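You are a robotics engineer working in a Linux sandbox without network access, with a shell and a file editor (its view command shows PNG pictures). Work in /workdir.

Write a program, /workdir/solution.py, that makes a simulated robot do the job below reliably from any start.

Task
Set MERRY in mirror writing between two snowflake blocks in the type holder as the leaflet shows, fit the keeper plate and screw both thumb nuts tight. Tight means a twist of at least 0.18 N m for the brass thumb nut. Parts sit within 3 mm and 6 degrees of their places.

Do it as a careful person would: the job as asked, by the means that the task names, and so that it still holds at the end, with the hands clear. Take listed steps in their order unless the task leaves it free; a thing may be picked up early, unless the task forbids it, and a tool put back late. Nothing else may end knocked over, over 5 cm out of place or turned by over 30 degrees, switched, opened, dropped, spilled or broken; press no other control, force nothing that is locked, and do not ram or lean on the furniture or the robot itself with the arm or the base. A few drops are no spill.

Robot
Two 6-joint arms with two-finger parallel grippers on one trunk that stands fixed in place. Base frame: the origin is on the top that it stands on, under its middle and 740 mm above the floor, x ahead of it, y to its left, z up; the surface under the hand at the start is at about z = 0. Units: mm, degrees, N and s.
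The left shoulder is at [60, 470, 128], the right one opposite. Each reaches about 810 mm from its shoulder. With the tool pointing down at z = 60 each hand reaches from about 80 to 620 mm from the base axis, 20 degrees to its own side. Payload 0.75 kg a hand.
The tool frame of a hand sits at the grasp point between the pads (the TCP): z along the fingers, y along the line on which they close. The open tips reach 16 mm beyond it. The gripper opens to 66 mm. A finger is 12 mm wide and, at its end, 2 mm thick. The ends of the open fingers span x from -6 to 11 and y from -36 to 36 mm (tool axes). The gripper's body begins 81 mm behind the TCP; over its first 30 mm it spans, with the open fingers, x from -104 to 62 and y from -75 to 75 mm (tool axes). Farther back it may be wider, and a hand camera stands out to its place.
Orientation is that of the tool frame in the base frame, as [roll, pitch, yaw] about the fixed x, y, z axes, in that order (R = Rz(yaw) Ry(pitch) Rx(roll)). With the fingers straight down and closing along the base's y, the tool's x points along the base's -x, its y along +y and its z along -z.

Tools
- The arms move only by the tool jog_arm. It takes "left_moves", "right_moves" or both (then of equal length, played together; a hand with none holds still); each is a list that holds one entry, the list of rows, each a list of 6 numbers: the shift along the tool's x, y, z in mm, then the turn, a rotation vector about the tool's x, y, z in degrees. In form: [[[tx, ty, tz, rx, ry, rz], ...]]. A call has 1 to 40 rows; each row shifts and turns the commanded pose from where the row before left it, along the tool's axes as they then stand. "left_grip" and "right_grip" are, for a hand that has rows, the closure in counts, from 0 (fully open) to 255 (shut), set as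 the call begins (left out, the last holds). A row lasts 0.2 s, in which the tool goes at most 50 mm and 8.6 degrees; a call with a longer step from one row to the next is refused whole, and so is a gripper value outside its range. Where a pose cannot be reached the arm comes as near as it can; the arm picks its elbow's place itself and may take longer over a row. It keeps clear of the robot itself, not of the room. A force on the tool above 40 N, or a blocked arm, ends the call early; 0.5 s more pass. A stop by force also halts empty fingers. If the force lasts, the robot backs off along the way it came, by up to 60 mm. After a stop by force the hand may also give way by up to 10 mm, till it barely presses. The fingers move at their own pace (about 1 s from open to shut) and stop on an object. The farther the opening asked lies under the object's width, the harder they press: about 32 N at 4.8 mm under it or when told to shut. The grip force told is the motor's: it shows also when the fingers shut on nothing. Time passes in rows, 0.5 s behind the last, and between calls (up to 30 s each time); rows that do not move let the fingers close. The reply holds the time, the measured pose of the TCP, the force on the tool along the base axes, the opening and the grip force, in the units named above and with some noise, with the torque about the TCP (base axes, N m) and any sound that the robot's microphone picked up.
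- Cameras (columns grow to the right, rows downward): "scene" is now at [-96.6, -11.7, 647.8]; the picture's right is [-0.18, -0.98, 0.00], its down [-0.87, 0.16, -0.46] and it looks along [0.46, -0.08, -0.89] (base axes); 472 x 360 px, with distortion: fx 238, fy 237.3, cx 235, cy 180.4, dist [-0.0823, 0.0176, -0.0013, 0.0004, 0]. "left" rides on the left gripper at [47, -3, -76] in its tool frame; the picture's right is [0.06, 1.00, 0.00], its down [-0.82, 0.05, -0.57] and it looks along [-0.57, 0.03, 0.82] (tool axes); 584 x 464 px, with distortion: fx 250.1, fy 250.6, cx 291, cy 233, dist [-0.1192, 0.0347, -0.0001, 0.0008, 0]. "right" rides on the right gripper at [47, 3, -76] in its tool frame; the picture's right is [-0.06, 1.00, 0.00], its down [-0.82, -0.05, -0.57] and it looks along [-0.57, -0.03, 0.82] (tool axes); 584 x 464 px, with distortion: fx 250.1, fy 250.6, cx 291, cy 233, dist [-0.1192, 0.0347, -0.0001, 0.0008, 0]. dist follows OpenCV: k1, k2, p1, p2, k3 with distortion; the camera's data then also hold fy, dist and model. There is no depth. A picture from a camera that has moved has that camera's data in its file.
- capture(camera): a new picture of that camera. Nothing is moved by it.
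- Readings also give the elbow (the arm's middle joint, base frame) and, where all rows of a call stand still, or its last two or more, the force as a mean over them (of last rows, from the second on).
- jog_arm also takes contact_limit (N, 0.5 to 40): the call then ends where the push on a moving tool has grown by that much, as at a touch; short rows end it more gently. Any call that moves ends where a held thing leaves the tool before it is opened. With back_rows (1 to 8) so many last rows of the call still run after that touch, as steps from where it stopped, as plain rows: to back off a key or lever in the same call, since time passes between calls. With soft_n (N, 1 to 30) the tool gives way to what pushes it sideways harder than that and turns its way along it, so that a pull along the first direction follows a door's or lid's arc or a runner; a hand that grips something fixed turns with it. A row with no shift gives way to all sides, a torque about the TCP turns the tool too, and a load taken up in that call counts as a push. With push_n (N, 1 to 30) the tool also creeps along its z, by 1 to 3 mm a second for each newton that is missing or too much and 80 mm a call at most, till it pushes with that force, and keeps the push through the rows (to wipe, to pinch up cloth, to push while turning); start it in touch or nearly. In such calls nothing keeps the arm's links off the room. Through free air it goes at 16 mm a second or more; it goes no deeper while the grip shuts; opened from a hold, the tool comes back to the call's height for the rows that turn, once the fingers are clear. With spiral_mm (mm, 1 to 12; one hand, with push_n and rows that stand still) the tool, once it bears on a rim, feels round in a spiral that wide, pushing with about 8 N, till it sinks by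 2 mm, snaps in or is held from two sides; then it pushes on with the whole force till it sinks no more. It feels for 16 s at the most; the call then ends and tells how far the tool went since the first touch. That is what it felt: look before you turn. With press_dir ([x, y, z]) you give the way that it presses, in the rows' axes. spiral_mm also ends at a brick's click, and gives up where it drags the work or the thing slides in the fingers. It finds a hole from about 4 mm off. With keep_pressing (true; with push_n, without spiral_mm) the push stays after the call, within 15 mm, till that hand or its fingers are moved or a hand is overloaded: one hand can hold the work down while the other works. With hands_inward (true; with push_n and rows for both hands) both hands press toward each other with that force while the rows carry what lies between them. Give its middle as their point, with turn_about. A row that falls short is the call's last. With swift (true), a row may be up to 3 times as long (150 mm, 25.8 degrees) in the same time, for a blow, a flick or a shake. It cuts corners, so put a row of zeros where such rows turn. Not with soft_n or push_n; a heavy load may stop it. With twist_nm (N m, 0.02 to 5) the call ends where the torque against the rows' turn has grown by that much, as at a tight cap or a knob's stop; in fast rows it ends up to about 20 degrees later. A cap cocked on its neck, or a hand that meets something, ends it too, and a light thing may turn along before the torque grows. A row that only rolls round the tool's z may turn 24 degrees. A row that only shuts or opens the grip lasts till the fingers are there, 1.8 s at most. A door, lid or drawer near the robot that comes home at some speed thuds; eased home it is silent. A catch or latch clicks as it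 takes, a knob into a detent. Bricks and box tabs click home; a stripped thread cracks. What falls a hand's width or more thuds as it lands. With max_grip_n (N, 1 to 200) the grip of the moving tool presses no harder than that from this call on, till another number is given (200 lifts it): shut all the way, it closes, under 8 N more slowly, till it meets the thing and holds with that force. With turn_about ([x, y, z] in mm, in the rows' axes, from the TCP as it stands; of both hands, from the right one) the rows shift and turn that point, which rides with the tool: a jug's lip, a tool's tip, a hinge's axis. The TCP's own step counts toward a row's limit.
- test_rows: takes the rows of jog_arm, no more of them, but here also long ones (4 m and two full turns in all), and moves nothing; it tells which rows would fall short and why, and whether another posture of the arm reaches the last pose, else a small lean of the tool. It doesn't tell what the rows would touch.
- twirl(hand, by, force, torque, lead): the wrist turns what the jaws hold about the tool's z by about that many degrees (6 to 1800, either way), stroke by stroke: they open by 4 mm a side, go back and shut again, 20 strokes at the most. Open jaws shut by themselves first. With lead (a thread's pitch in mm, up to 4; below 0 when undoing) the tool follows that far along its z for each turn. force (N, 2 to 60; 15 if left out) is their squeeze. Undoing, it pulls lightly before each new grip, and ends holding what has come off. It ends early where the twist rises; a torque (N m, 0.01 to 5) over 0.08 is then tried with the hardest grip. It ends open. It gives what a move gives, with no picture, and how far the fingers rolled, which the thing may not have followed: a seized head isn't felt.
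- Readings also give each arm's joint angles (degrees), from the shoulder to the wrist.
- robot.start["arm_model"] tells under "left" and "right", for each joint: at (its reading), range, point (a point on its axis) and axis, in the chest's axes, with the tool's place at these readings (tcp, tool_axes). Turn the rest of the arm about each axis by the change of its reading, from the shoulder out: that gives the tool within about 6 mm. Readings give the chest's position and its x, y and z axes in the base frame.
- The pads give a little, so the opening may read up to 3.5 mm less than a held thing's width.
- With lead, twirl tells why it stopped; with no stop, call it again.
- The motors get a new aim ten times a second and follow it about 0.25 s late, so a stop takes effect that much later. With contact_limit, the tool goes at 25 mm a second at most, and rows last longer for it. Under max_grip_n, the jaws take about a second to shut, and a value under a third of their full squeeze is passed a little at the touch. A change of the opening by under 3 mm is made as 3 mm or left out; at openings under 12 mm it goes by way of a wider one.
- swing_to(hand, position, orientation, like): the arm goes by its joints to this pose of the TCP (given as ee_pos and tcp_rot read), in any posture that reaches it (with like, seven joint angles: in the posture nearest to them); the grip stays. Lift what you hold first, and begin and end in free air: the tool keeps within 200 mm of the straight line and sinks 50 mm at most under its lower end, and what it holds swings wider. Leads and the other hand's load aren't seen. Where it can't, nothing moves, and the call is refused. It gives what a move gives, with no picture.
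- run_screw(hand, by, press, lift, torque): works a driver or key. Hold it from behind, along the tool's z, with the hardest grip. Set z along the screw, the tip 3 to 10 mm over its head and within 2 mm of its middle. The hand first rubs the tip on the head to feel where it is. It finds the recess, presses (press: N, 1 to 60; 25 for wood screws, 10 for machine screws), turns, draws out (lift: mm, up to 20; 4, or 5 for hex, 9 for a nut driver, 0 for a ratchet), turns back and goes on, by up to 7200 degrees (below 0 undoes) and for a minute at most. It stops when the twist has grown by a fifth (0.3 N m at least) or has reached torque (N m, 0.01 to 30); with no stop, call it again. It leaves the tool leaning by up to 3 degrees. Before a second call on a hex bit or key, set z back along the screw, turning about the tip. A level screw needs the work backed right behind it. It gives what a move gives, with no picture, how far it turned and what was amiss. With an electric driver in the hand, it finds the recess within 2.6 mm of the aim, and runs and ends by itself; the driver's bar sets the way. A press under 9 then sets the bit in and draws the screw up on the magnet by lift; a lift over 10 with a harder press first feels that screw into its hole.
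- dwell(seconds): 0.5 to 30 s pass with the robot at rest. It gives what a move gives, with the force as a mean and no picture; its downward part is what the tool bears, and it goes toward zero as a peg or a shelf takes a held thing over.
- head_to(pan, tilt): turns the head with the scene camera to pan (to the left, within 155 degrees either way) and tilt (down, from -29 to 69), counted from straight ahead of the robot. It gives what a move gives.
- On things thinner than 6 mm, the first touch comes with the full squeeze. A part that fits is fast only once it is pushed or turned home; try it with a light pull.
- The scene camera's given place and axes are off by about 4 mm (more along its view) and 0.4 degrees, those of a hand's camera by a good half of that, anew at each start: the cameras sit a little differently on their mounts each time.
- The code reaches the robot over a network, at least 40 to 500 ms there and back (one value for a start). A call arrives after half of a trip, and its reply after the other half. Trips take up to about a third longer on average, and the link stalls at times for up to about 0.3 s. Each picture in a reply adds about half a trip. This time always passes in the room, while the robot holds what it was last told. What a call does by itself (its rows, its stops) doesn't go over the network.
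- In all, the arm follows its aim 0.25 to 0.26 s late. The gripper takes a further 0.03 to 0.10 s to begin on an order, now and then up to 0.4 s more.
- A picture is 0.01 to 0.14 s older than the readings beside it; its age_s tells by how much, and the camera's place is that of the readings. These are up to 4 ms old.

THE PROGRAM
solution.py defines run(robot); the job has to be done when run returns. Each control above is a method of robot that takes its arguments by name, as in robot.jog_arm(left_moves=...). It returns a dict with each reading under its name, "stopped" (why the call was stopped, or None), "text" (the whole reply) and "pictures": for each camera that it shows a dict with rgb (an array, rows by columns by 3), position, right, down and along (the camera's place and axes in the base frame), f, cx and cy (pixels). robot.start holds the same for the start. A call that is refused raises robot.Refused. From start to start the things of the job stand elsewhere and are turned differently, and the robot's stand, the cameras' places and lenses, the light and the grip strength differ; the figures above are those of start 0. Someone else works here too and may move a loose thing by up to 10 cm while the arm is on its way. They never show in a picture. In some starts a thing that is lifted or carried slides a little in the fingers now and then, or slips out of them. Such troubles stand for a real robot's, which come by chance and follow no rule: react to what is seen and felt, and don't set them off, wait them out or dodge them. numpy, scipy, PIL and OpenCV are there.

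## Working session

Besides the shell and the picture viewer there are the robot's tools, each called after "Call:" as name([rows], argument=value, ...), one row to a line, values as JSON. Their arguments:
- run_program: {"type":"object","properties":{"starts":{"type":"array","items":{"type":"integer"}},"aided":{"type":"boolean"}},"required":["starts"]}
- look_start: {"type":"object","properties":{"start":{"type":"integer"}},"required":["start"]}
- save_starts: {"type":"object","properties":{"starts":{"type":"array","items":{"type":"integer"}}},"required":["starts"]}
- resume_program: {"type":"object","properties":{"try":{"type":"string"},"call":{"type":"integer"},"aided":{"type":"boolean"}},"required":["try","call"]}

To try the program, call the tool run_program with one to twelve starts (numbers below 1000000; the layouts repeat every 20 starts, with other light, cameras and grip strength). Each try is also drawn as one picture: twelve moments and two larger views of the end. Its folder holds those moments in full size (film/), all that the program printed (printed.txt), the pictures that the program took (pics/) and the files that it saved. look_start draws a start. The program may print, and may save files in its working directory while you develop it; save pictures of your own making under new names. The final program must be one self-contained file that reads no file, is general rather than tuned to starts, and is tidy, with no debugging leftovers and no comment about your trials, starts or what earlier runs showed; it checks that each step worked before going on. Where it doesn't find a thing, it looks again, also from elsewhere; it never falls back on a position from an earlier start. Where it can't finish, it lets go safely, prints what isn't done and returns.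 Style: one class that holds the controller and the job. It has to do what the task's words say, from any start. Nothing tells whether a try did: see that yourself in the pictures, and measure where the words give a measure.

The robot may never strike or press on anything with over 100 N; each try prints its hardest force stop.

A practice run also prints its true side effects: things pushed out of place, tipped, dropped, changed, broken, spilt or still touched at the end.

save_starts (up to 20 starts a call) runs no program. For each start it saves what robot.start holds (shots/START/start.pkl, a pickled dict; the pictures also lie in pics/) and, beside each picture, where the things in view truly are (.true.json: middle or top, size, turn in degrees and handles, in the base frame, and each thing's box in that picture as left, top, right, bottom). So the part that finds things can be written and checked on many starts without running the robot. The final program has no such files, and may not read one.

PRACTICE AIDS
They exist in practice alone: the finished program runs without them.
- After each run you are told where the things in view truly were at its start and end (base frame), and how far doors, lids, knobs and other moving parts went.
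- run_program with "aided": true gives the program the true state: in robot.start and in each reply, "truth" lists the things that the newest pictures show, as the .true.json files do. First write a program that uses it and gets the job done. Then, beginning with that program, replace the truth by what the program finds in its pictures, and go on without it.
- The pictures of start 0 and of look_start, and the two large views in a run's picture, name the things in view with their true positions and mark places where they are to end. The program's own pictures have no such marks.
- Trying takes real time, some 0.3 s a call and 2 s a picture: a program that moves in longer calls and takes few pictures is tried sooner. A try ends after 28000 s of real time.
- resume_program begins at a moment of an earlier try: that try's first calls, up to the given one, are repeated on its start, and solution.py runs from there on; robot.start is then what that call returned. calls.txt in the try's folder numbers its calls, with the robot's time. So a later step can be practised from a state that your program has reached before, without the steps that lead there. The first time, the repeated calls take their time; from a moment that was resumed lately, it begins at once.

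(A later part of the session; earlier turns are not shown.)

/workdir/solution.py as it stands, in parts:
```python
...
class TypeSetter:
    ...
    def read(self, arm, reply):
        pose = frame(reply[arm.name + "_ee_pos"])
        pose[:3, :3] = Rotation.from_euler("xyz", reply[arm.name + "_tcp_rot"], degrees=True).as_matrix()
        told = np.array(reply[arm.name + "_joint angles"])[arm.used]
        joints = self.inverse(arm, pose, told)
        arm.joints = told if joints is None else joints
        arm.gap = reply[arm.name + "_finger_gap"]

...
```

```bash
cd /workdir && ls && cmp solution.py tmp/final_v3.py && echo same && wc -l solution.py && python3 -c "import ast;ast.parse(open('solution.py').read());print('ok')"; ls -d */ | head -50
```

```text
__pycache__
an1.py
an2.py
an3.py
an4.py
an5.py
build.sh
c1.py
c2.py
core.py
cov.py
dev.py
dev_nut.py
dev_plate.py
dev_short.py
dev_twist.py
ed.py
f1.py
f2.py
f3.py
final.py
g1.py
geo.py
h1.py
ins.sh
j1.py
j2.py
kin.py
meas1.py
meas2.py
meas3.py
n1.py
n2.py
n3.py
n4.py
n5.py
n6.py
n7.py
o1.py
off.py
p1.py
p2.py
p3.py
pics
runs
s1.py
s2.py
s3.py
s4.py
s5.py
shots
sl.py
sm.sh
solution.py
src
start0
strip.py
t1.py
t2.py
tmp
tools.py
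tr.py
tv.py
tv1.py
tv2.py
tv3.py
tv4.py
tv5.py
tv6.py
tv7.py
tv8.py
vw.py
x1.py
x2.py
zs.py
same
1485 solution.py
ok
__pycache__/
pics/
runs/
shots/
src/
start0/
tmp/
```

Call:
run_program(starts=[112,113,114,115,116,117,118,119,120,121,122,123], aided=false)

```text
start 112: the program ran to its end; ended at 756 s after 476 calls; force stops 0; side effects: none; picture: runs/040_start112/film.png
truly, at the start (base frame, mm): snowflake type block middle [277.0, 151.0, 20.0], turned 24.0 degrees; letter m type block middle [162.0, 184.0, 20.0], turned -94.0 degrees; letter e type block middle [350.0, 200.0, 20.0], turned -90.0 degrees; letter r type block middle [164.0, 96.0, 20.0], turned -90.0 degrees; letter r type block middle [350.0, 148.0, 20.0], turned -90.0 degrees; letter y type block middle [226.0, 200.0, 20.0], turned -90.0 degrees; snowflake type block middle [164.0, 148.0, 20.0], turned -90.0 degrees; keeper plate middle [355.0, -100.0, 23.0], turned -90.0 degrees; brass thumb nut middle [280.0, -275.0, 16.0], turned -90.0 degrees; brass thumb nut middle [210.0, -275.0, 16.0], turned -90.0 degrees; letter n type block middle [288.0, 200.0, 20.0], turned -90.0 degrees; leaflet middle [530.0, -43.0, 133.0], turned -90.0 degrees; iron type holder middle [250.0, -60.0, 26.0], turned -90.0 degrees; type project board middle [250.0, -60.0, 10.0], turned -90.0 degrees; letter l type block middle [226.0, 148.0, 20.0], turned -90.0 degrees
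truly, at the end (base frame, mm): snowflake type block middle [250.0, -126.0, 25.0], turned 90.0 degrees; letter m type block middle [250.0, -104.0, 25.0], turned -90.0 degrees; letter e type block middle [250.0, -82.0, 25.0], turned -90.0 degrees; letter r type block middle [250.0, -60.0, 25.0], turned -90.0 degrees; letter r type block middle [250.0, -38.0, 25.0], turned -90.0 degrees; letter y type block middle [250.0, -17.0, 25.0], turned -90.0 degrees; snowflake type block middle [250.0, 5.0, 25.0], turned -90.0 degrees; keeper plate middle [250.0, -59.0, 22.0], turned -90.0 degrees; brass thumb nut middle [249.0, -171.0, 32.0], turned -173.0 degrees; brass thumb nut middle [250.0, 53.0, 32.0], turned -110.0 degrees; letter n type block middle [288.0, 200.0, 20.0], turned -90.0 degrees; tin middle [125.0, -655.0, 12.0], turned -90.0 degrees; letter l type block middle [226.0, 148.0, 20.0], turned -90.0 degrees; snowman middle [30.0, -650.0, 31.0], turned -90.0 degrees; iron type holder middle [250.0, -59.0, 26.0], turned -90.0 degrees; type project board middle [250.0, -60.0, 10.0], turned -90.0 degrees
Done.

start 113: the program ran to its end; ended at 855 s after 515 calls; force stops 0; side effects: none; picture: runs/040_start113/film.png
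truly, at the start (base frame, mm): snowflake type block middle [288.0, 148.0, 20.0], turned -90.0 degrees; letter m type block middle [164.0, 200.0, 20.0], turned -90.0 degrees; letter e type block middle [337.0, 209.0, 20.0], turned -30.0 degrees; letter r type block middle [164.0, 96.0, 20.0], turned -90.0 degrees; letter r type block middle [350.0, 148.0, 20.0], turned -90.0 degrees; letter y type block middle [226.0, 200.0, 20.0], turned -90.0 degrees; snowflake type block middle [164.0, 148.0, 20.0], turned -90.0 degrees; keeper plate middle [355.0, -100.0, 23.0], turned -90.0 degrees; brass thumb nut middle [280.0, -275.0, 16.0], turned -90.0 degrees; brass thumb nut middle [210.0, -275.0, 16.0], turned -90.0 degrees; leaflet middle [523.0, -135.0, 133.0], turned -93.0 degrees; iron type holder middle [250.0, -60.0, 26.0], turned -90.0 degrees; type project board middle [250.0, -60.0, 10.0], turned -90.0 degrees; letter n type block middle [288.0, 200.0, 20.0], turned -90.0 degrees; letter l type block middle [226.0, 148.0, 20.0], turned -90.0 degrees
truly, at the end (base frame, mm): snowflake type block middle [249.0, -126.0, 25.0], turned -90.0 degrees; letter m type block middle [249.0, -105.0, 25.0], turned -90.0 degrees; letter e type block middle [249.0, -83.0, 25.0], turned -90.0 degrees; letter r type block middle [249.0, -61.0, 25.0], turned -90.0 degrees; letter r type block middle [249.0, -39.0, 25.0], turned -90.0 degrees; letter y type block middle [250.0, -17.0, 25.0], turned -90.0 degrees; snowflake type block middle [250.0, 5.0, 25.0], turned -90.0 degrees; keeper plate middle [250.0, -59.0, 22.0], turned -90.0 degrees; brass thumb nut middle [249.0, -172.0, 32.0], turned -168.0 degrees; brass thumb nut middle [249.0, 52.0, 32.0], turned -117.0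 degrees; letter n type block middle [288.0, 200.0, 20.0], turned -90.0 degrees; tin middle [125.0, -655.0, 12.0], turned -90.0 degrees; letter l type block middle [226.0, 148.0, 20.0], turned -90.0 degrees; snowman middle [30.0, -650.0, 31.0], turned -90.0 degrees; leaflet middle [523.0, -135.0, 133.0], turned -93.0 degrees; iron type holder middle [249.0, -60.0, 26.0], turned -90.0 degrees
Done.

start 114: the program ran to its end; ended at 773 s after 509 calls; force stops 0; side effects: none; picture: runs/040_start114/film.png
truly, at the start (base frame, mm): snowflake type block middle [370.0, 180.0, 20.0], turned 168.0 degrees; letter m type block middle [264.0, 250.0, 20.0], turned -90.0 degrees; letter e type block middle [450.0, 250.0, 20.0], turned -90.0 degrees; letter r type block middle [264.0, 146.0, 20.0], turned -90.0 degrees; letter r type block middle [430.0, 178.0, 20.0], turned -91.0 degrees; letter y type block middle [326.0, 250.0, 20.0], turned -90.0 degrees; snowflake type block middle [264.0, 198.0, 20.0], turned -90.0 degrees; keeper plate middle [455.0, -50.0, 23.0], turned -90.0 degrees; brass thumb nut middle [380.0, -225.0, 16.0], turned -90.0 degrees; brass thumb nut middle [310.0, -225.0, 16.0], turned -90.0 degrees; letter l type block middle [326.0, 198.0, 20.0], turned -90.0 degrees; letter n type block middle [388.0, 250.0, 20.0], turned -90.0 degrees; iron type holder middle [350.0, -10.0, 26.0], turned -90.0 degrees; type project board middle [350.0, -10.0, 10.0], turned -90.0 degrees
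truly, at the end (base frame, mm): snowflake type block middle [348.0, -77.0, 25.0], turned 90.0 degrees; letter m type block middle [348.0, -55.0, 25.0], turned -90.0 degrees; letter e type block middle [348.0, -33.0, 25.0], turned -90.0 degrees; letter r type block middle [349.0, -11.0, 25.0], turned -90.0 degrees; letter r type block middle [349.0, 10.0, 25.0], turned -90.0 degrees; letter y type block middle [349.0, 32.0, 25.0], turned -90.0 degrees; snowflake type block middle [349.0, 55.0, 25.0], turned -90.0 degrees; keeper plate middle [349.0, -10.0, 22.0], turned -90.0 degrees; brass thumb nut middle [348.0, -123.0, 32.0], turned 178.0 degrees; brass thumb nut middle [349.0, 101.0, 32.0], turned -120.0 degrees; tin middle [225.0, -605.0, 12.0], turned -90.0 degrees; letter n type block middle [387.0, 249.0, 20.0], turned -90.0 degrees; snowman middle [130.0, -600.0, 31.0], turned -90.0 degrees; letter l type block middle [325.0, 197.0, 20.0], turned -90.0 degrees; cube middle [35.0, -605.0, 18.0], turned -78.0 degrees
Done.

start 115: the program ran to its end; ended at 1048 s after 590 calls; force stops 0; side effects: none; picture: runs/040_start115/film.png
truly, at the start (base frame, mm): snowflake type block middle [288.0, 148.0, 20.0], turned -90.0 degrees; letter m type block middle [164.0, 200.0, 20.0], turned -90.0 degrees; letter e type block middle [350.0, 200.0, 20.0], turned -90.0 degrees; letter r type block middle [164.0, 96.0, 20.0], turned -90.0 degrees; letter r type block middle [335.0, 132.0, 20.0], turned -135.0 degrees; letter y type block middle [218.0, 195.0, 20.0], turned 158.0 degrees; snowflake type block middle [164.0, 148.0, 20.0], turned -90.0 degrees; keeper plate middle [355.0, -100.0, 23.0], turned -90.0 degrees; brass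 thumb nut middle [271.0, -256.0, 16.0], turned -165.0 degrees; brass thumb nut middle [210.0, -275.0, 16.0], turned -90.0 degrees; leaflet middle [530.0, -86.0, 133.0], turned -90.0 degrees; iron type holder middle [250.0, -60.0, 26.0], turned -90.0 degrees; type project board middle [250.0, -60.0, 10.0], turned -90.0 degrees; letter n type block middle [288.0, 200.0, 20.0], turned -90.0 degrees; letter l type block middle [226.0, 148.0, 20.0], turned -90.0 degrees
truly, at the end (base frame, mm): snowflake type block middle [249.0, -125.0, 25.0], turned -90.0 degrees; letter m type block middle [249.0, -104.0, 25.0], turned -90.0 degrees; letter e type block middle [249.0, -82.0, 25.0], turned -90.0 degrees; letter r type block middle [249.0, -38.0, 25.0], turned -90.0 degrees; letter r type block middle [249.0, -60.0, 25.0], turned -90.0 degrees; letter y type block middle [249.0, -16.0, 25.0], turned -90.0 degrees; snowflake type block middle [249.0, 6.0, 25.0], turned -90.0 degrees; keeper plate middle [249.0, -58.0, 22.0], turned -90.0 degrees; brass thumb nut middle [249.0, -171.0, 32.0], turned 124.0 degrees; brass thumb nut middle [249.0, 53.0, 32.0], turned -123.0 degrees; letter n type block middle [287.0, 200.0, 20.0], turned -90.0 degrees; tin middle [125.0, -655.0, 12.0], turned -90.0 degrees; letter l type block middle [225.0, 148.0, 20.0], turned -90.0 degrees; snowman middle [30.0, -650.0, 31.0], turned -90.0 degrees; iron type holder middle [249.0, -59.0, 26.0], turned -90.0 degrees; type project board middle [249.0, -60.0, 10.0], turned -90.0 degrees
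Trouble: the R is no longer where it was seen
Done.

start 116: the program ran to its end; ended at 785 s after 521 calls; force stops 0; side effects: none; picture: runs/040_start116/film.png
truly, at the start (base frame, mm): snowflake type block middle [290.0, 138.0, 20.0], turned 96.0 degrees; letter m type block middle [171.0, 206.0, 20.0], turned -81.0 degrees; letter e type block middle [358.0, 206.0, 20.0], turned -96.0 degrees; letter r type block middle [164.0, 96.0, 20.0], turned -90.0 degrees; letter r type block middle [350.0, 148.0, 20.0], turned -90.0 degrees; letter y type block middle [226.0, 200.0, 20.0], turned -90.0 degrees; snowflake type block middle [164.0, 148.0, 20.0], turned -90.0 degrees; keeper plate middle [355.0, -100.0, 23.0], turned -90.0 degrees; brass thumb nut middle [280.0, -275.0, 16.0], turned -90.0 degrees; brass thumb nut middle [210.0, -275.0, 16.0], turned -90.0 degrees; letter n type block middle [288.0, 200.0, 20.0], turned -90.0 degrees; leaflet middle [519.0, -102.0, 133.0], turned -91.0 degrees; iron type holder middle [250.0, -60.0, 26.0], turned -90.0 degrees; type project board middle [250.0, -60.0, 10.0], turned -90.0 degrees; letter l type block middle [226.0, 148.0, 20.0], turned -90.0 degrees
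truly, at the end (base frame, mm): snowflake type block middle [249.0, -126.0, 25.0], turned 90.0 degrees; letter m type block middle [249.0, -104.0, 25.0], turned -90.0 degrees; letter e type block middle [249.0, -82.0, 25.0], turned -90.0 degrees; letter r type block middle [249.0, -60.0, 25.0], turned -90.0 degrees; letter r type block middle [249.0, -38.0, 25.0], turned -90.0 degrees; letter y type block middle [249.0, -17.0, 25.0], turned -90.0 degrees; snowflake type block middle [249.0, 6.0, 25.0], turned -90.0 degrees; keeper plate middle [250.0, -59.0, 22.0], turned -90.0 degrees; brass thumb nut middle [249.0, -171.0, 32.0], turned -178.0 degrees; brass thumb nut middle [249.0, 53.0, 32.0], turned -110.0 degrees; letter n type block middle [288.0, 200.0, 20.0], turned -90.0 degrees; tin middle [125.0, -655.0, 12.0], turned -90.0 degrees; letter l type block middle [226.0, 148.0, 20.0], turned -90.0 degrees; snowman middle [30.0, -650.0, 31.0], turned -90.0 degrees; leaflet middle [519.0, -102.0, 133.0], turned -91.0 degrees; iron type holder middle [249.0, -59.0, 26.0], turned -90.0 degrees
Done.

start 117: the program ran to its end; ended at 918 s after 494 calls; force stops 0; side effects: none; picture: runs/040_start117/film.png
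truly, at the start (base frame, mm): snowflake type block middle [287.0, 158.0, 20.0], turned -45.0 degrees; letter m type block middle [164.0, 200.0, 20.0], turned -90.0 degrees; letter e type block middle [350.0, 200.0, 20.0], turned -90.0 degrees; letter r type block middle [164.0, 96.0, 20.0], turned -90.0 degrees; letter r type block middle [350.0, 148.0, 20.0], turned -90.0 degrees; letter y type block middle [226.0, 200.0, 20.0], turned -90.0 degrees; snowflake type block middle [164.0, 148.0, 20.0], turned -90.0 degrees; keeper plate middle [355.0, -100.0, 23.0], turned -90.0 degrees; brass thumb nut middle [280.0, -275.0, 16.0], turned -90.0 degrees; brass thumb nut middle [210.0, -275.0, 16.0], turned -90.0 degrees; leaflet middle [520.0, -29.0, 133.0], turned -87.0 degrees; iron type holder middle [250.0, -60.0, 26.0], turned -90.0 degrees; type project board middle [250.0, -60.0, 10.0], turned -90.0 degrees; letter n type block middle [288.0, 200.0, 20.0], turned -90.0 degrees; letter l type block middle [226.0, 148.0, 20.0], turned -90.0 degrees
truly, at the end (base frame, mm): snowflake type block middle [249.0, -126.0, 25.0], turned -90.0 degrees; letter m type block middle [249.0, -104.0, 25.0], turned -90.0 degrees; letter e type block middle [249.0, -82.0, 25.0], turned -90.0 degrees; letter r type block middle [249.0, -60.0, 25.0], turned -90.0 degrees; letter r type block middle [249.0, -39.0, 25.0], turned -90.0 degrees; letter y type block middle [249.0, -17.0, 25.0], turned -90.0 degrees; snowflake type block middle [249.0, 5.0, 25.0], turned -90.0 degrees; keeper plate middle [249.0, -59.0, 22.0], turned -91.0 degrees; brass thumb nut middle [248.0, -171.0, 32.0], turned -175.0 degrees; brass thumb nut middle [249.0, 53.0, 32.0], turned -115.0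 degrees; letter n type block middle [287.0, 200.0, 20.0], turned -90.0 degrees; tin middle [125.0, -655.0, 12.0], turned -90.0 degrees; letter l type block middle [225.0, 148.0, 20.0], turned -90.0 degrees; snowman middle [30.0, -650.0, 31.0], turned -90.0 degrees; iron type holder middle [248.0, -59.0, 26.0], turned -90.0 degrees; type project board middle [249.0, -60.0, 10.0], turned -90.0 degrees
Done.

start 118: the program ran to its end; ended at 859 s after 517 calls; force stops 0; side effects: none; picture: runs/040_start118/film.png
truly, at the start (base frame, mm): snowflake type block middle [388.0, 198.0, 20.0], turned -90.0 degrees; letter m type block middle [264.0, 250.0, 20.0], turned -90.0 degrees; letter e type block middle [450.0, 250.0, 20.0], turned -90.0 degrees; letter r type block middle [264.0, 146.0, 20.0], turned -90.0 degrees; letter r type block middle [450.0, 198.0, 20.0], turned -90.0 degrees; letter y type block middle [326.0, 250.0, 20.0], turned -90.0 degrees; snowflake type block middle [279.0, 191.0, 20.0], turned 171.0 degrees; keeper plate middle [455.0, -50.0, 23.0], turned -90.0 degrees; brass thumb nut middle [380.0, -225.0, 16.0], turned -90.0 degrees; brass thumb nut middle [310.0, -225.0, 16.0], turned -90.0 degrees; letter l type block middle [326.0, 198.0, 20.0], turned -90.0 degrees; tin middle [225.0, -605.0, 12.0], turned -90.0 degrees; letter n type block middle [388.0, 250.0, 20.0], turned -90.0 degrees; snowman middle [130.0, -600.0, 31.0], turned -90.0 degrees; iron type holder middle [350.0, -10.0, 26.0], turned -90.0 degrees; type project board middle [350.0, -10.0, 10.0], turned -90.0 degrees
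truly, at the end (base frame, mm): snowflake type block middle [350.0, -77.0, 25.0], turned -90.0 degrees; letter m type block middle [350.0, -55.0, 25.0], turned -90.0 degrees; letter e type block middle [350.0, -33.0, 25.0], turned -90.0 degrees; letter r type block middle [350.0, -11.0, 25.0], turned -90.0 degrees; letter r type block middle [350.0, 11.0, 25.0], turned -90.0 degrees; letter y type block middle [350.0, 32.0, 25.0], turned -90.0 degrees; snowflake type block middle [350.0, 56.0, 25.0], turned 90.0 degrees; keeper plate middle [350.0, -9.0, 22.0], turned -90.0 degrees; brass thumb nut middle [349.0, -122.0, 32.0], turned -175.0 degrees; brass thumb nut middle [350.0, 102.0, 32.0], turned -105.0 degrees; tin middle [225.0, -605.0, 12.0], turned -90.0 degrees; letter n type block middle [388.0, 250.0, 20.0], turned -90.0 degrees; snowman middle [130.0, -600.0, 31.0], turned -90.0 degrees; letter l type block middle [326.0, 198.0, 20.0], turned -90.0 degrees; cube middle [35.0, -605.0, 18.0], turned -78.0 degrees
Done.

start 119: the program ran to its end; ended at 838 s after 525 calls; force stops 0; side effects: none; picture: runs/040_start119/film.png
truly, at the start (base frame, mm): snowflake type block middle [288.0, 148.0, 20.0], turned -90.0 degrees; letter m type block middle [164.0, 200.0, 20.0], turned -90.0 degrees; letter e type block middle [350.0, 200.0, 20.0], turned -90.0 degrees; letter r type block middle [164.0, 96.0, 20.0], turned -90.0 degrees; letter r type block middle [350.0, 148.0, 20.0], turned -90.0 degrees; letter y type block middle [226.0, 200.0, 20.0], turned -90.0 degrees; snowflake type block middle [164.0, 148.0, 20.0], turned -90.0 degrees; keeper plate middle [355.0, -100.0, 23.0], turned -90.0 degrees; brass thumb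 nut middle [280.0, -275.0, 16.0], turned -90.0 degrees; brass thumb nut middle [215.0, -294.0, 16.0], turned 5.0 degrees; leaflet middle [527.0, -69.0, 133.0], turned -92.0 degrees; iron type holder middle [250.0, -60.0, 26.0], turned -90.0 degrees; type project board middle [250.0, -60.0, 10.0], turned -90.0 degrees; letter n type block middle [288.0, 200.0, 20.0], turned -90.0 degrees; letter l type block middle [226.0, 148.0, 20.0], turned -90.0 degrees
truly, at the end (base frame, mm): snowflake type block middle [249.0, -126.0, 25.0], turned -90.0 degrees; letter m type block middle [249.0, -104.0, 25.0], turned -90.0 degrees; letter e type block middle [249.0, -82.0, 25.0], turned -90.0 degrees; letter r type block middle [249.0, -60.0, 25.0], turned -90.0 degrees; letter r type block middle [250.0, -39.0, 25.0], turned -90.0 degrees; letter y type block middle [250.0, -17.0, 25.0], turned -90.0 degrees; snowflake type block middle [250.0, 6.0, 25.0], turned -90.0 degrees; keeper plate middle [250.0, -59.0, 22.0], turned -90.0 degrees; brass thumb nut middle [249.0, -171.0, 32.0], turned -175.0 degrees; brass thumb nut middle [249.0, 53.0, 32.0], turned -37.0 degrees; letter n type block middle [287.0, 201.0, 20.0], turned -90.0 degrees; tin middle [125.0, -655.0, 12.0], turned -90.0 degrees; letter l type block middle [225.0, 148.0, 20.0], turned -90.0 degrees; snowman middle [30.0, -650.0, 31.0], turned -90.0 degrees; iron type holder middle [249.0, -59.0, 26.0], turned -90.0 degrees; type project board middle [249.0, -59.0, 10.0], turned -90.0 degrees
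Done.

start 120: the program ran to its end; ended at 895 s after 533 calls; force stops 0; side effects: none; picture: runs/040_start120/film.png
truly, at the start (base frame, mm): snowflake type block middle [283.0, 135.0, 20.0], turned -105.0 degrees; letter m type block middle [164.0, 200.0, 20.0], turned -90.0 degrees; letter e type block middle [350.0, 200.0, 20.0], turned -90.0 degrees; letter r type block middle [181.0, 101.0, 20.0], turned -117.0 degrees; letter r type block middle [350.0, 148.0, 20.0], turned -90.0 degrees; letter y type block middle [226.0, 200.0, 20.0], turned -90.0 degrees; snowflake type block middle [164.0, 148.0, 20.0], turned -90.0 degrees; keeper plate middle [355.0, -100.0, 23.0], turned -90.0 degrees; brass thumb nut middle [280.0, -275.0, 16.0], turned -90.0 degrees; brass thumb nut middle [223.0, -258.0, 16.0], turned -100.0 degrees; iron type holder middle [250.0, -60.0, 26.0], turned -90.0 degrees; leaflet middle [531.0, -83.0, 133.0], turned -91.0 degrees; type project board middle [250.0, -60.0, 10.0], turned -90.0 degrees; letter n type block middle [288.0, 200.0, 20.0], turned -90.0 degrees; letter l type block middle [226.0, 148.0, 20.0], turned -90.0 degrees
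truly, at the end (base frame, mm): snowflake type block middle [249.0, -126.0, 25.0], turned -90.0 degrees; letter m type block middle [249.0, -104.0, 25.0], turned -90.0 degrees; letter e type block middle [249.0, -82.0, 25.0], turned -90.0 degrees; letter r type block middle [249.0, -60.0, 25.0], turned -90.0 degrees; letter r type block middle [249.0, -39.0, 25.0], turned -90.0 degrees; letter y type block middle [249.0, -17.0, 25.0], turned -90.0 degrees; snowflake type block middle [249.0, 6.0, 25.0], turned -90.0 degrees; keeper plate middle [250.0, -60.0, 22.0], turned -90.0 degrees; brass thumb nut middle [249.0, 52.0, 32.0], turned -123.0 degrees; brass thumb nut middle [249.0, -172.0, 32.0], turned 173.0 degrees; letter n type block middle [287.0, 200.0, 20.0], turned -90.0 degrees; tin middle [125.0, -655.0, 12.0], turned -90.0 degrees; letter l type block middle [225.0, 148.0, 20.0], turned -90.0 degrees; snowman middle [30.0, -650.0, 31.0], turned -90.0 degrees; iron type holder middle [249.0, -60.0, 26.0], turned -90.0 degrees; type project board middle [249.0, -60.0, 10.0], turned -90.0 degrees
Trouble: the M is no longer where it was seen
Done.

start 121: the program ran to its end; ended at 855 s after 539 calls; force stops 0; side effects: none; picture: runs/040_start121/film.png
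truly, at the start (base frame, mm): snowflake type block middle [388.0, 198.0, 20.0], turned -90.0 degrees; letter m type block middle [264.0, 250.0, 20.0], turned -90.0 degrees; letter e type block middle [435.0, 257.0, 20.0], turned -13.0 degrees; letter r type block middle [264.0, 146.0, 20.0], turned -90.0 degrees; letter r type block middle [450.0, 198.0, 20.0], turned -90.0 degrees; letter y type block middle [326.0, 250.0, 20.0], turned -90.0 degrees; snowflake type block middle [264.0, 198.0, 20.0], turned -90.0 degrees; keeper plate middle [455.0, -50.0, 23.0], turned -90.0 degrees; brass thumb nut middle [380.0, -225.0, 16.0], turned -90.0 degrees; brass thumb nut middle [310.0, -225.0, 16.0], turned -90.0 degrees; tin middle [225.0, -605.0, 12.0], turned -90.0 degrees; letter l type block middle [326.0, 198.0, 20.0], turned -90.0 degrees; letter n type block middle [388.0, 250.0, 20.0], turned -90.0 degrees; snowman middle [130.0, -600.0, 31.0], turned -90.0 degrees; iron type holder middle [350.0, -10.0, 26.0], turned -90.0 degrees; type project board middle [350.0, -10.0, 10.0], turned -90.0 degrees
truly, at the end (base frame, mm): snowflake type block middle [349.0, -76.0, 25.0], turned -90.0 degrees; letter m type block middle [349.0, -54.0, 25.0], turned -90.0 degrees; letter e type block middle [349.0, -32.0, 25.0], turned -90.0 degrees; letter r type block middle [349.0, -10.0, 25.0], turned -90.0 degrees; letter r type block middle [349.0, 11.0, 25.0], turned -90.0 degrees; letter y type block middle [349.0, 33.0, 25.0], turned -90.0 degrees; snowflake type block middle [349.0, 56.0, 25.0], turned -90.0 degrees; keeper plate middle [350.0, -10.0, 22.0], turned -90.0 degrees; brass thumb nut middle [349.0, -122.0, 32.0], turned -174.0 degrees; brass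 thumb nut middle [349.0, 102.0, 32.0], turned -111.0 degrees; tin middle [225.0, -605.0, 12.0], turned -90.0 degrees; letter n type block middle [387.0, 250.0, 20.0], turned -90.0 degrees; snowman middle [130.0, -600.0, 31.0], turned -90.0 degrees; letter l type block middle [325.0, 198.0, 20.0], turned -90.0 degrees; cube middle [35.0, -605.0, 18.0], turned -78.0 degrees
Trouble: the fingers have missed the keeper plate
Done.

start 122: the program ran to its end; ended at 878 s after 532 calls; force stops 0; side effects: none; picture: runs/040_start122/film.png
truly, at the start (base frame, mm): snowflake type block middle [291.0, 158.0, 20.0], turned -131.0 degrees; letter m type block middle [176.0, 214.0, 20.0], turned 123.0 degrees; letter e type block middle [350.0, 200.0, 20.0], turned -90.0 degrees; letter r type block middle [164.0, 96.0, 20.0], turned -90.0 degrees; letter r type block middle [350.0, 148.0, 20.0], turned -90.0 degrees; letter y type block middle [226.0, 200.0, 20.0], turned -90.0 degrees; snowflake type block middle [178.0, 142.0, 20.0], turned 17.0 degrees; keeper plate middle [355.0, -100.0, 23.0], turned -90.0 degrees; brass thumb nut middle [280.0, -275.0, 16.0], turned -90.0 degrees; brass thumb nut middle [210.0, -275.0, 16.0], turned -90.0 degrees; leaflet middle [519.0, 9.0, 133.0], turned -88.0 degrees; iron type holder middle [250.0, -60.0, 26.0], turned -90.0 degrees; type project board middle [250.0, -60.0, 10.0], turned -90.0 degrees; letter n type block middle [288.0, 200.0, 20.0], turned -90.0 degrees; letter l type block middle [226.0, 148.0, 20.0], turned -90.0 degrees
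truly, at the end (base frame, mm): snowflake type block middle [250.0, 6.0, 25.0], turned -90.0 degrees; letter m type block middle [250.0, -104.0, 25.0], turned -90.0 degrees; letter e type block middle [250.0, -82.0, 25.0], turned -90.0 degrees; letter r type block middle [250.0, -60.0, 25.0], turned -90.0 degrees; letter r type block middle [250.0, -38.0, 25.0], turned -90.0 degrees; letter y type block middle [250.0, -16.0, 25.0], turned -90.0 degrees; snowflake type block middle [250.0, -125.0, 25.0], turned 90.0 degrees; keeper plate middle [250.0, -59.0, 22.0], turned -90.0 degrees; brass thumb nut middle [250.0, -171.0, 32.0], turned -156.0 degrees; brass thumb nut middle [250.0, 53.0, 32.0], turned -92.0 degrees; letter n type block middle [288.0, 200.0, 20.0], turned -90.0 degrees; tin middle [125.0, -655.0, 12.0], turned -90.0 degrees; letter l type block middle [226.0, 148.0, 20.0], turned -90.0 degrees; snowman middle [30.0, -650.0, 31.0], turned -90.0 degrees; iron type holder middle [250.0, -59.0, 26.0], turned -90.0 degrees; type project board middle [250.0, -60.0, 10.0], turned -90.0 degrees
Trouble: the thumb nut is no longer where it was seen
Done.

start 123: the program ran to its end; ended at 869 s after 513 calls; force stops 0; side effects: none; picture: runs/040_start123/film.png
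truly, at the start (base frame, mm): snowflake type block middle [288.0, 148.0, 20.0], turned -90.0 degrees; letter m type block middle [164.0, 200.0, 20.0], turned -90.0 degrees; letter e type block middle [350.0, 200.0, 20.0], turned -90.0 degrees; letter r type block middle [164.0, 96.0, 20.0], turned -90.0 degrees; letter r type block middle [350.0, 148.0, 20.0], turned -90.0 degrees; letter y type block middle [215.0, 202.0, 20.0], turned 28.0 degrees; snowflake type block middle [164.0, 148.0, 20.0], turned -90.0 degrees; keeper plate middle [355.0, -100.0, 23.0], turned -90.0 degrees; brass thumb nut middle [280.0, -275.0, 16.0], turned -90.0 degrees; brass thumb nut middle [210.0, -275.0, 16.0], turned -90.0 degrees; letter n type block middle [288.0, 200.0, 20.0], turned -90.0 degrees; iron type holder middle [250.0, -60.0, 26.0], turned -90.0 degrees; type project board middle [250.0, -60.0, 10.0], turned -90.0 degrees; letter l type block middle [226.0, 148.0, 20.0], turned -90.0 degrees; leaflet middle [515.0, -108.0, 133.0], turned -89.0 degrees
truly, at the end (base frame, mm): snowflake type block middle [249.0, -125.0, 25.0], turned -90.0 degrees; letter m type block middle [249.0, -103.0, 25.0], turned -90.0 degrees; letter e type block middle [249.0, -82.0, 25.0], turned -90.0 degrees; letter r type block middle [249.0, -60.0, 25.0], turned -90.0 degrees; letter r type block middle [249.0, -38.0, 25.0], turned -90.0 degrees; letter y type block middle [249.0, -16.0, 25.0], turned -90.0 degrees; snowflake type block middle [249.0, 6.0, 25.0], turned -90.0 degrees; keeper plate middle [250.0, -58.0, 22.0], turned -90.0 degrees; brass thumb nut middle [249.0, -171.0, 32.0], turned -175.0 degrees; brass thumb nut middle [249.0, 53.0, 32.0], turned -114.0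 degrees; letter n type block middle [287.0, 200.0, 20.0], turned -90.0 degrees; tin middle [125.0, -655.0, 12.0], turned -90.0 degrees; letter l type block middle [225.0, 148.0, 20.0], turned -90.0 degrees; snowman middle [30.0, -650.0, 31.0], turned -90.0 degrees; leaflet middle [515.0, -108.0, 133.0], turned -89.0 degrees; iron type holder middle [249.0, -59.0, 26.0], turned -90.0 degrees
Trouble: the M is no longer where it was seen
Done.
```

View /workdir/runs/040_start121/film.png

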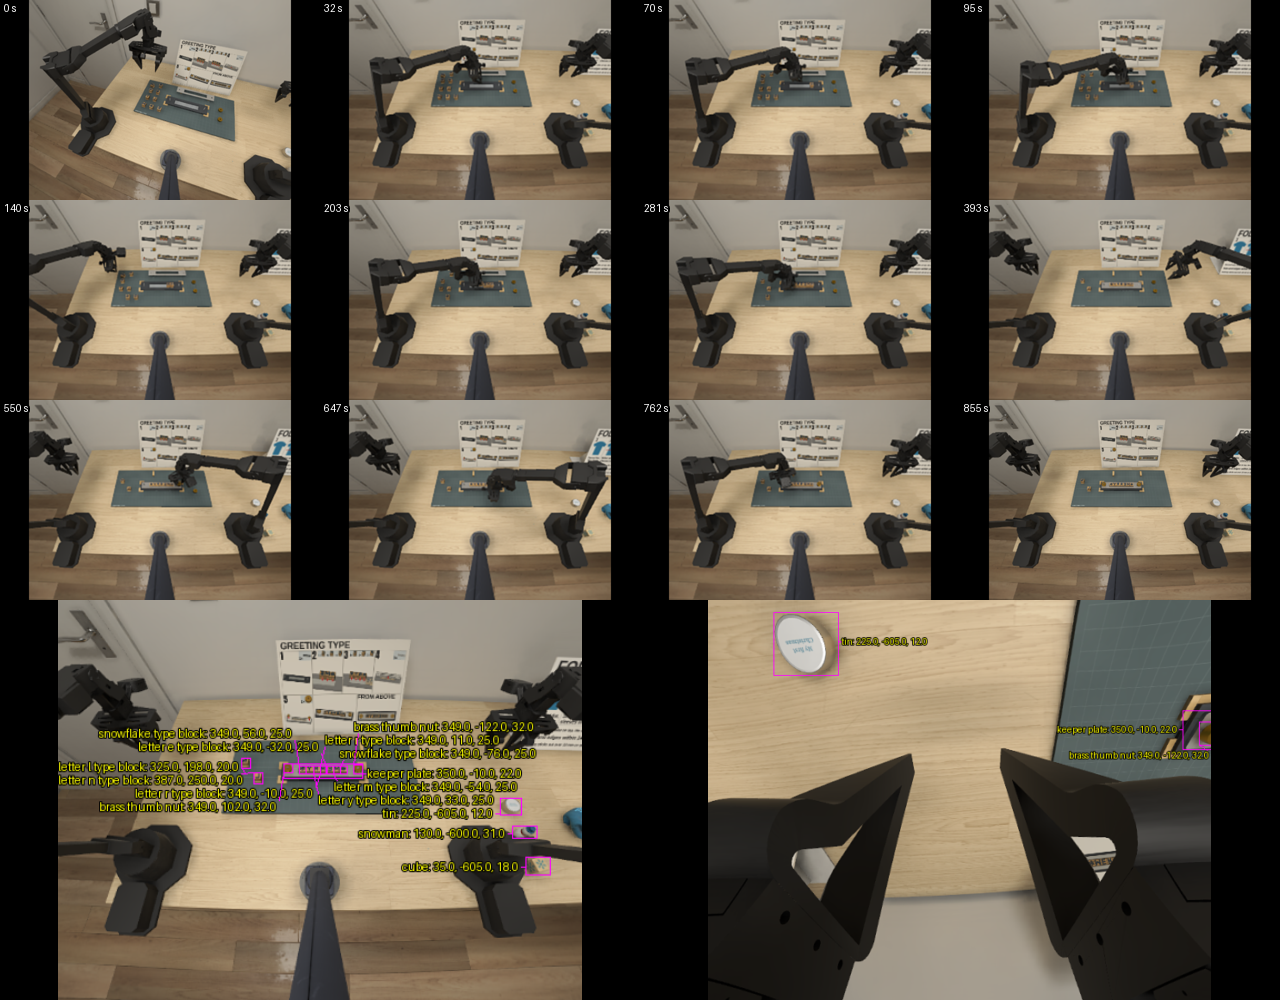

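View /workdir/runs/040_start112/film.png

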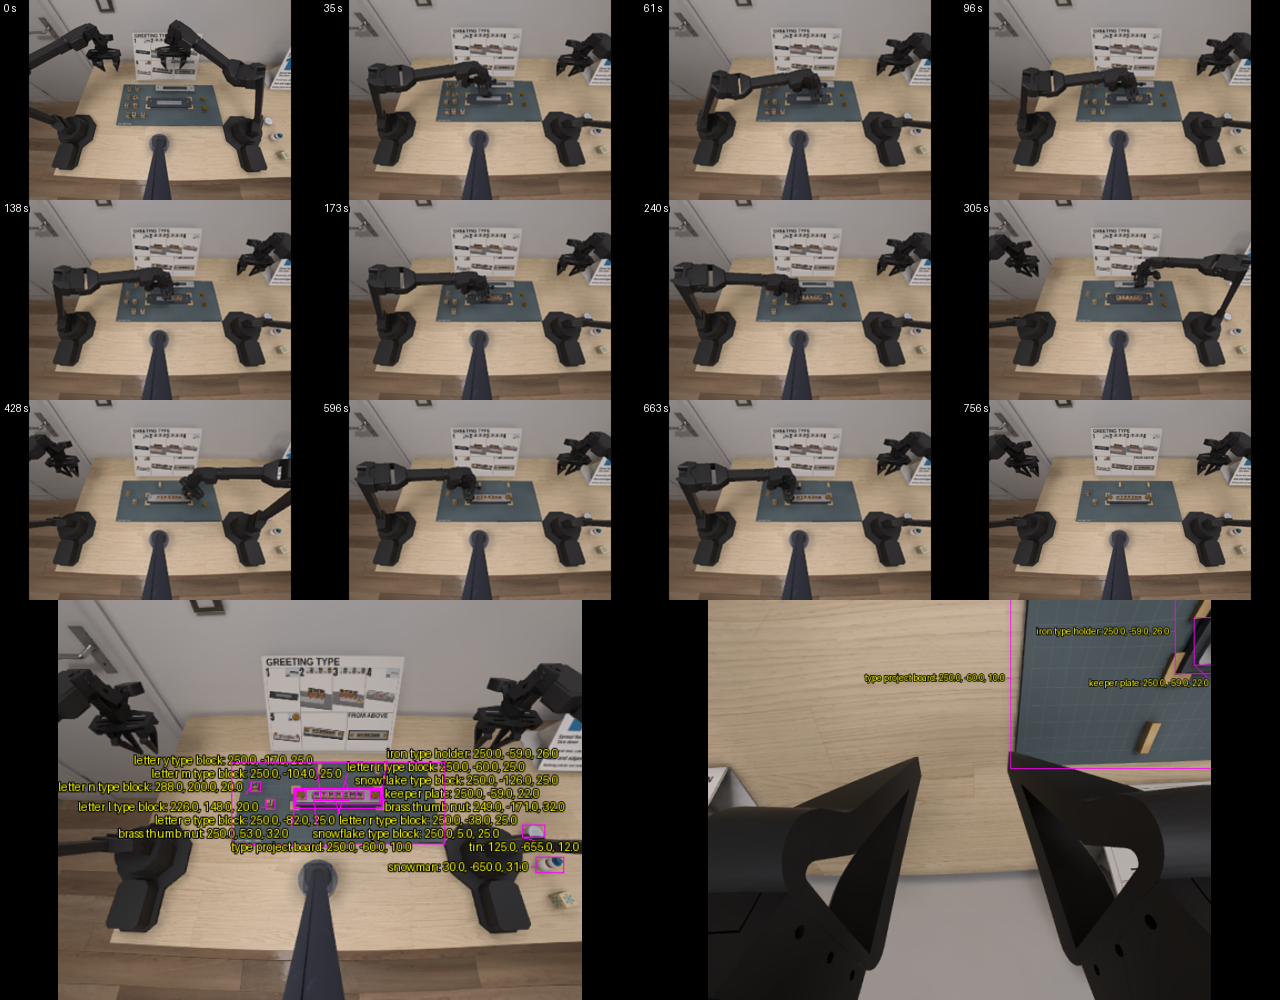

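```bash
cd /workdir; ls runs/040_start121 | head; cat runs/040_start121/printed.txt; ls runs/040_start121/pics | wc -l; grep -n "missed the" -B25 -A12 solution.py | sed -n 1,140p
```

```text
calls.txt
film
film.png
pics
printed.txt
solution.py
Trouble: the fingers have missed the keeper plate
Done.
242
1071-            for grip in self.grips(hand, part)[1]:
1072-                if self.has_room(hand, part, part.pose @ grip):
1073-                    for spot in self.free_spots(part):
1074-                        if self.has_room(arm, part, spot @ fitting) and self.has_room(hand, part, spot @ grip):
1075-                            return hand, grip, spot
1076-        self.forget(part)
1077-        raise RuntimeError(f"there is no room to grip the {part.kind}")
1078-
1079-    def take(self, arm, part, grip, back):
1080-        """Grip a part and measure how it sits in the hand; back is where it may be put down."""
1081-        self.set_gap(arm, OPENINGS[part.kind])
1082-        self.travel(arm, nudged(part.pose @ grip, (0, 0, 50)))
1083-        part = self.sight(arm, part, 70)
1084-        if self.finger_room(part, part.pose @ grip) < 0:
1085-            raise RuntimeError(f"something is in the way beside the {part.kind}")
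1086-        self.move(arm, nudged(part.pose @ grip, (0, 0, 22)))
1087-        part = self.sight(arm, part, 12)
1088-        self.forget(part)
1089-        self.move(arm, nudged(part.pose @ grip, (0, 0, 4)), 10)
1090-        self.steer(arm, part.pose @ grip)
1091-        self.set_gap(arm, 0)
1092-        view = self.look(arm)
1093-        spread = (2, 2, 1 if part.kind in (PLATE, NUT) else 0, 0, 0, 3)
1094-        pose, score = self.fit_part(view, part.kind, part.pose, spread, self.on_holder(part))
1095-        if score < 0.6 or not self.grips_width(arm, part.kind):
1096:            raise RuntimeError(f"the fingers have missed the {part.kind}")
1097-        held = np.linalg.inv(view.tool) @ pose
1098-        arm.load = SimpleNamespace(kind=part.kind, held=held, face=held, back=back)
1099-        arm.load.face = self.face_in_hand(arm, view)
1100-
1101-    @staticmethod
1102-    def grips_width(arm, kind):
1103-        return GAPS[kind][0] < arm.gap < GAPS[kind][1]
1104-
1105-    def face_in_hand(self, arm, view):
1106-        """The pose, in the tool's frame, in which the held part's upper face is seen."""
1107-        spread = {PLATE: (2, 2, 3, 2, 1, 1), NUT: (1, 1, 3, 1, 1, 0)}.get(arm.load.kind, (1, 2, 3, 0, 0, 1))
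1108-        best = 0.0, None
--
1409-            if np.mean(twists[-4:]) >= goal:
1410-                return True
1411-        return False
1412-
1413-    def wind_back(self, arm):
1414-        """Turn the open hand back for the next stroke, with its fingertips clear of the plate."""
1415-        clear = self.tool(arm)
1416-        clear[2, 3] = max(clear[2, 3], SCREW_Z + 1)
1417-        self.steer(arm, clear, (3, 3, 2.5, 9, 9, 9))
1418-        if self.roll(arm, STROKE_START - arm.spin * arm.joints[5], 23)[0]:
1419-            raise RuntimeError("the open fingers have met something beside the thumb nut")
1420-
1421-    def screw_nut(self, arm, y):
1422-        """Run a nut down its stud stroke by stroke, and tighten it beyond the twist that the idle strokes took."""
1423-        idle = [0.0]
1424-        for _ in range(16):
1425-            self.wind_back(arm)
1426-            nut = self.nut_on_stud(arm, y)
1427-            if nut is None:
1428-                raise RuntimeError("the thumb nut is not on its stud")
1429-            centred = self.tool(arm)
1430-            centred[:3, 3] = *nut[:2, 3], np.clip(nut[2, 3] + TIP_Z + 4, SCREW_Z, SCREW_Z + 4)
1431-            self.steer(arm, centred, (1.3, 1.3, 2, 9, 9, 9))
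1432-            self.set_gap(arm, 0)
1433-            if not self.grips_width(arm, NUT):
1434:                raise RuntimeError("the fingers have missed the thumb nut on its stud")
1435-            if nut[2, 3] > REST_Z + PLATE_THICK + 3.5:
1436-                self.nudge(arm, (0, 0, -1.5))
1437-            stopped, twist = self.roll(arm, STROKE, twist_nm=0.1)
1438-            if not stopped:
1439-                idle.append(twist)
1440-            tight = stopped and self.tighten(arm, TIGHT + np.clip(np.median(idle), 0, 0.12))
1441-            self.set_gap(arm, OPENINGS[NUT])
1442-            if tight:
1443-                nut = self.nut_on_stud(arm, y)
1444-                if nut is not None and nut[2, 3] < REST_Z + PLATE_THICK + 2:
1445-                    return
1446-        raise RuntimeError("the thumb nut does not come tight on the plate")
```

```bash
cd /workdir; head -3 runs/040_start121/calls.txt | cut -c1-220; awk '{print}' runs/040_start121/calls.txt | grep -n "right" | awk -F: '$1>190 && $1<300' | cut -c1-170 | head -70; ls runs/040_start121/pics | sed -n 100,150p | tr '\n' ' '; echo; ls runs/040_start112/pics | tail -30 | tr '\n' ' '
```

```text
1 3.5 s jog_arm
2 4.4 s jog_arm
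3 5.9 s jog_arm
219_left.png 221_left.json 221_left.png 225_left.json 225_left.png 230_left.json 230_left.png 232_left.json 232_left.png 239_left.json 239_left.png 248_left.json 248_left.png 251_left.json 251_left.png 253_left.json 253_left.png 258_left.json 258_left.png 262_left.json 262_left.png 264_left.json 264_left.png 272_left.json 272_left.png 281_left.json 281_left.png 285_right.json 285_right.png 288_right.json 288_right.png 290_right.json 290_right.png 294_right.json 294_right.png 298_right.json 298_right.png 300_right.json 300_right.png 303_right.json 303_right.png 305_right.json 305_right.png 307_right.json 307_right.png 309_right.json 309_right.png 311_right.json 311_right.png 318_right.json 318_right.png 
422_left.json 422_left.png 424_left.json 424_left.png 426_left.json 426_left.png 428_left.json 428_left.png 430_left.json 430_left.png 433_left.json 433_left.png 441_left.json 441_left.png 451_left.json 451_left.png 456_left.json 456_left.png 466_left.json 466_left.png 472_left.json 472_left.png 483_left.json 483_left.png 491_left.json 491_left.png 500_left.json 500_left.png 525_left.json 525_left.png 
```

```bash
cd /workdir; sed -n 283,335p runs/040_start121/calls.txt | tr '\n' ';'; echo; ls runs/040_start112/pics/*.png | xargs -n1 basename | sed -n 50,90p | tr '\n' ' '
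python3 - <<'E'
from PIL import Image, ImageDraw
import glob,os
fs=[f for f in sorted(glob.glob('runs/040_start121/pics/*_right.png')) if 285<=int(os.path.basename(f)[:3])<=340][:16]
W,H=390,310
im=Image.new('RGB',(4*W,((len(fs)+3)//4)*H))
for i,f in enumerate(fs):
    t=Image.open(f).convert('RGB').resize((W,H)); ImageDraw.Draw(t).text((4,4),os.path.basename(f),fill=(255,255,0))
    im.paste(t,((i%4)*W,(i//4)*H))
im.save('tmp/m121.png')
E
```

```text
283 368.1 s jog_arm;284 368.3 s capture;285 369.8 s jog_arm;286 370.0 s capture;287 371.6 s jog_arm;288 372.6 s jog_arm;289 378.3 s jog_arm;290 378.5 s capture;291 379.9 s jog_arm;292 381.3 s jog_arm;293 382.8 s jog_arm;294 383.0 s capture;295 384.7 s jog_arm;296 386.6 s jog_arm;297 387.7 s jog_arm;298 387.8 s capture;299 389.3 s jog_arm;300 390.4 s jog_arm;301 392.9 s jog_arm;302 393.1 s capture;303 394.9 s jog_arm;304 396.8 s jog_arm;305 397.0 s capture;306 398.5 s jog_arm;307 398.7 s capture;308 400.2 s jog_arm;309 401.3 s jog_arm;310 402.4 s jog_arm;311 402.5 s capture;312 404.2 s jog_arm;313 406.3 s jog_arm;314 406.4 s capture;315 407.9 s jog_arm;316 408.1 s capture;317 409.4 s jog_arm;318 409.6 s capture;319 410.9 s jog_arm;320 411.0 s capture;321 412.3 s jog_arm;322 412.5 s capture;323 413.8 s jog_arm;324 417.8 s jog_arm;325 418.0 s capture;326 419.4 s jog_arm;327 420.5 s jog_arm;328 421.8 s jog_arm;329 422.8 s jog_arm;330 431.3 s jog_arm;331 432.4 s jog_arm;332 436.3 s jog_arm;333 436.5 s capture;334 437.8 s jog_arm;335 438.9 s jog_arm;
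204_left.png 209_left.png 211_left.png 217_left.png 225_left.png 228_left.png 231_left.png 235_left.png 239_left.png 241_left.png 253_left.png 257_left.png 261_right.png 264_right.png 266_right.png 271_right.png 275_right.png 277_right.png 279_right.png 281_right.png 283_right.png 289_right.png 293_right.png 297_right.png 300_right.png 302_right.png 307_right.png 310_right.png 312_right.png 314_right.png 316_right.png 318_right.png 321_right.png 329_right.png 336_right.png 343_right.png 348_right.png 355_right.png 360_right.png 366_right.png 371_right.png 
```

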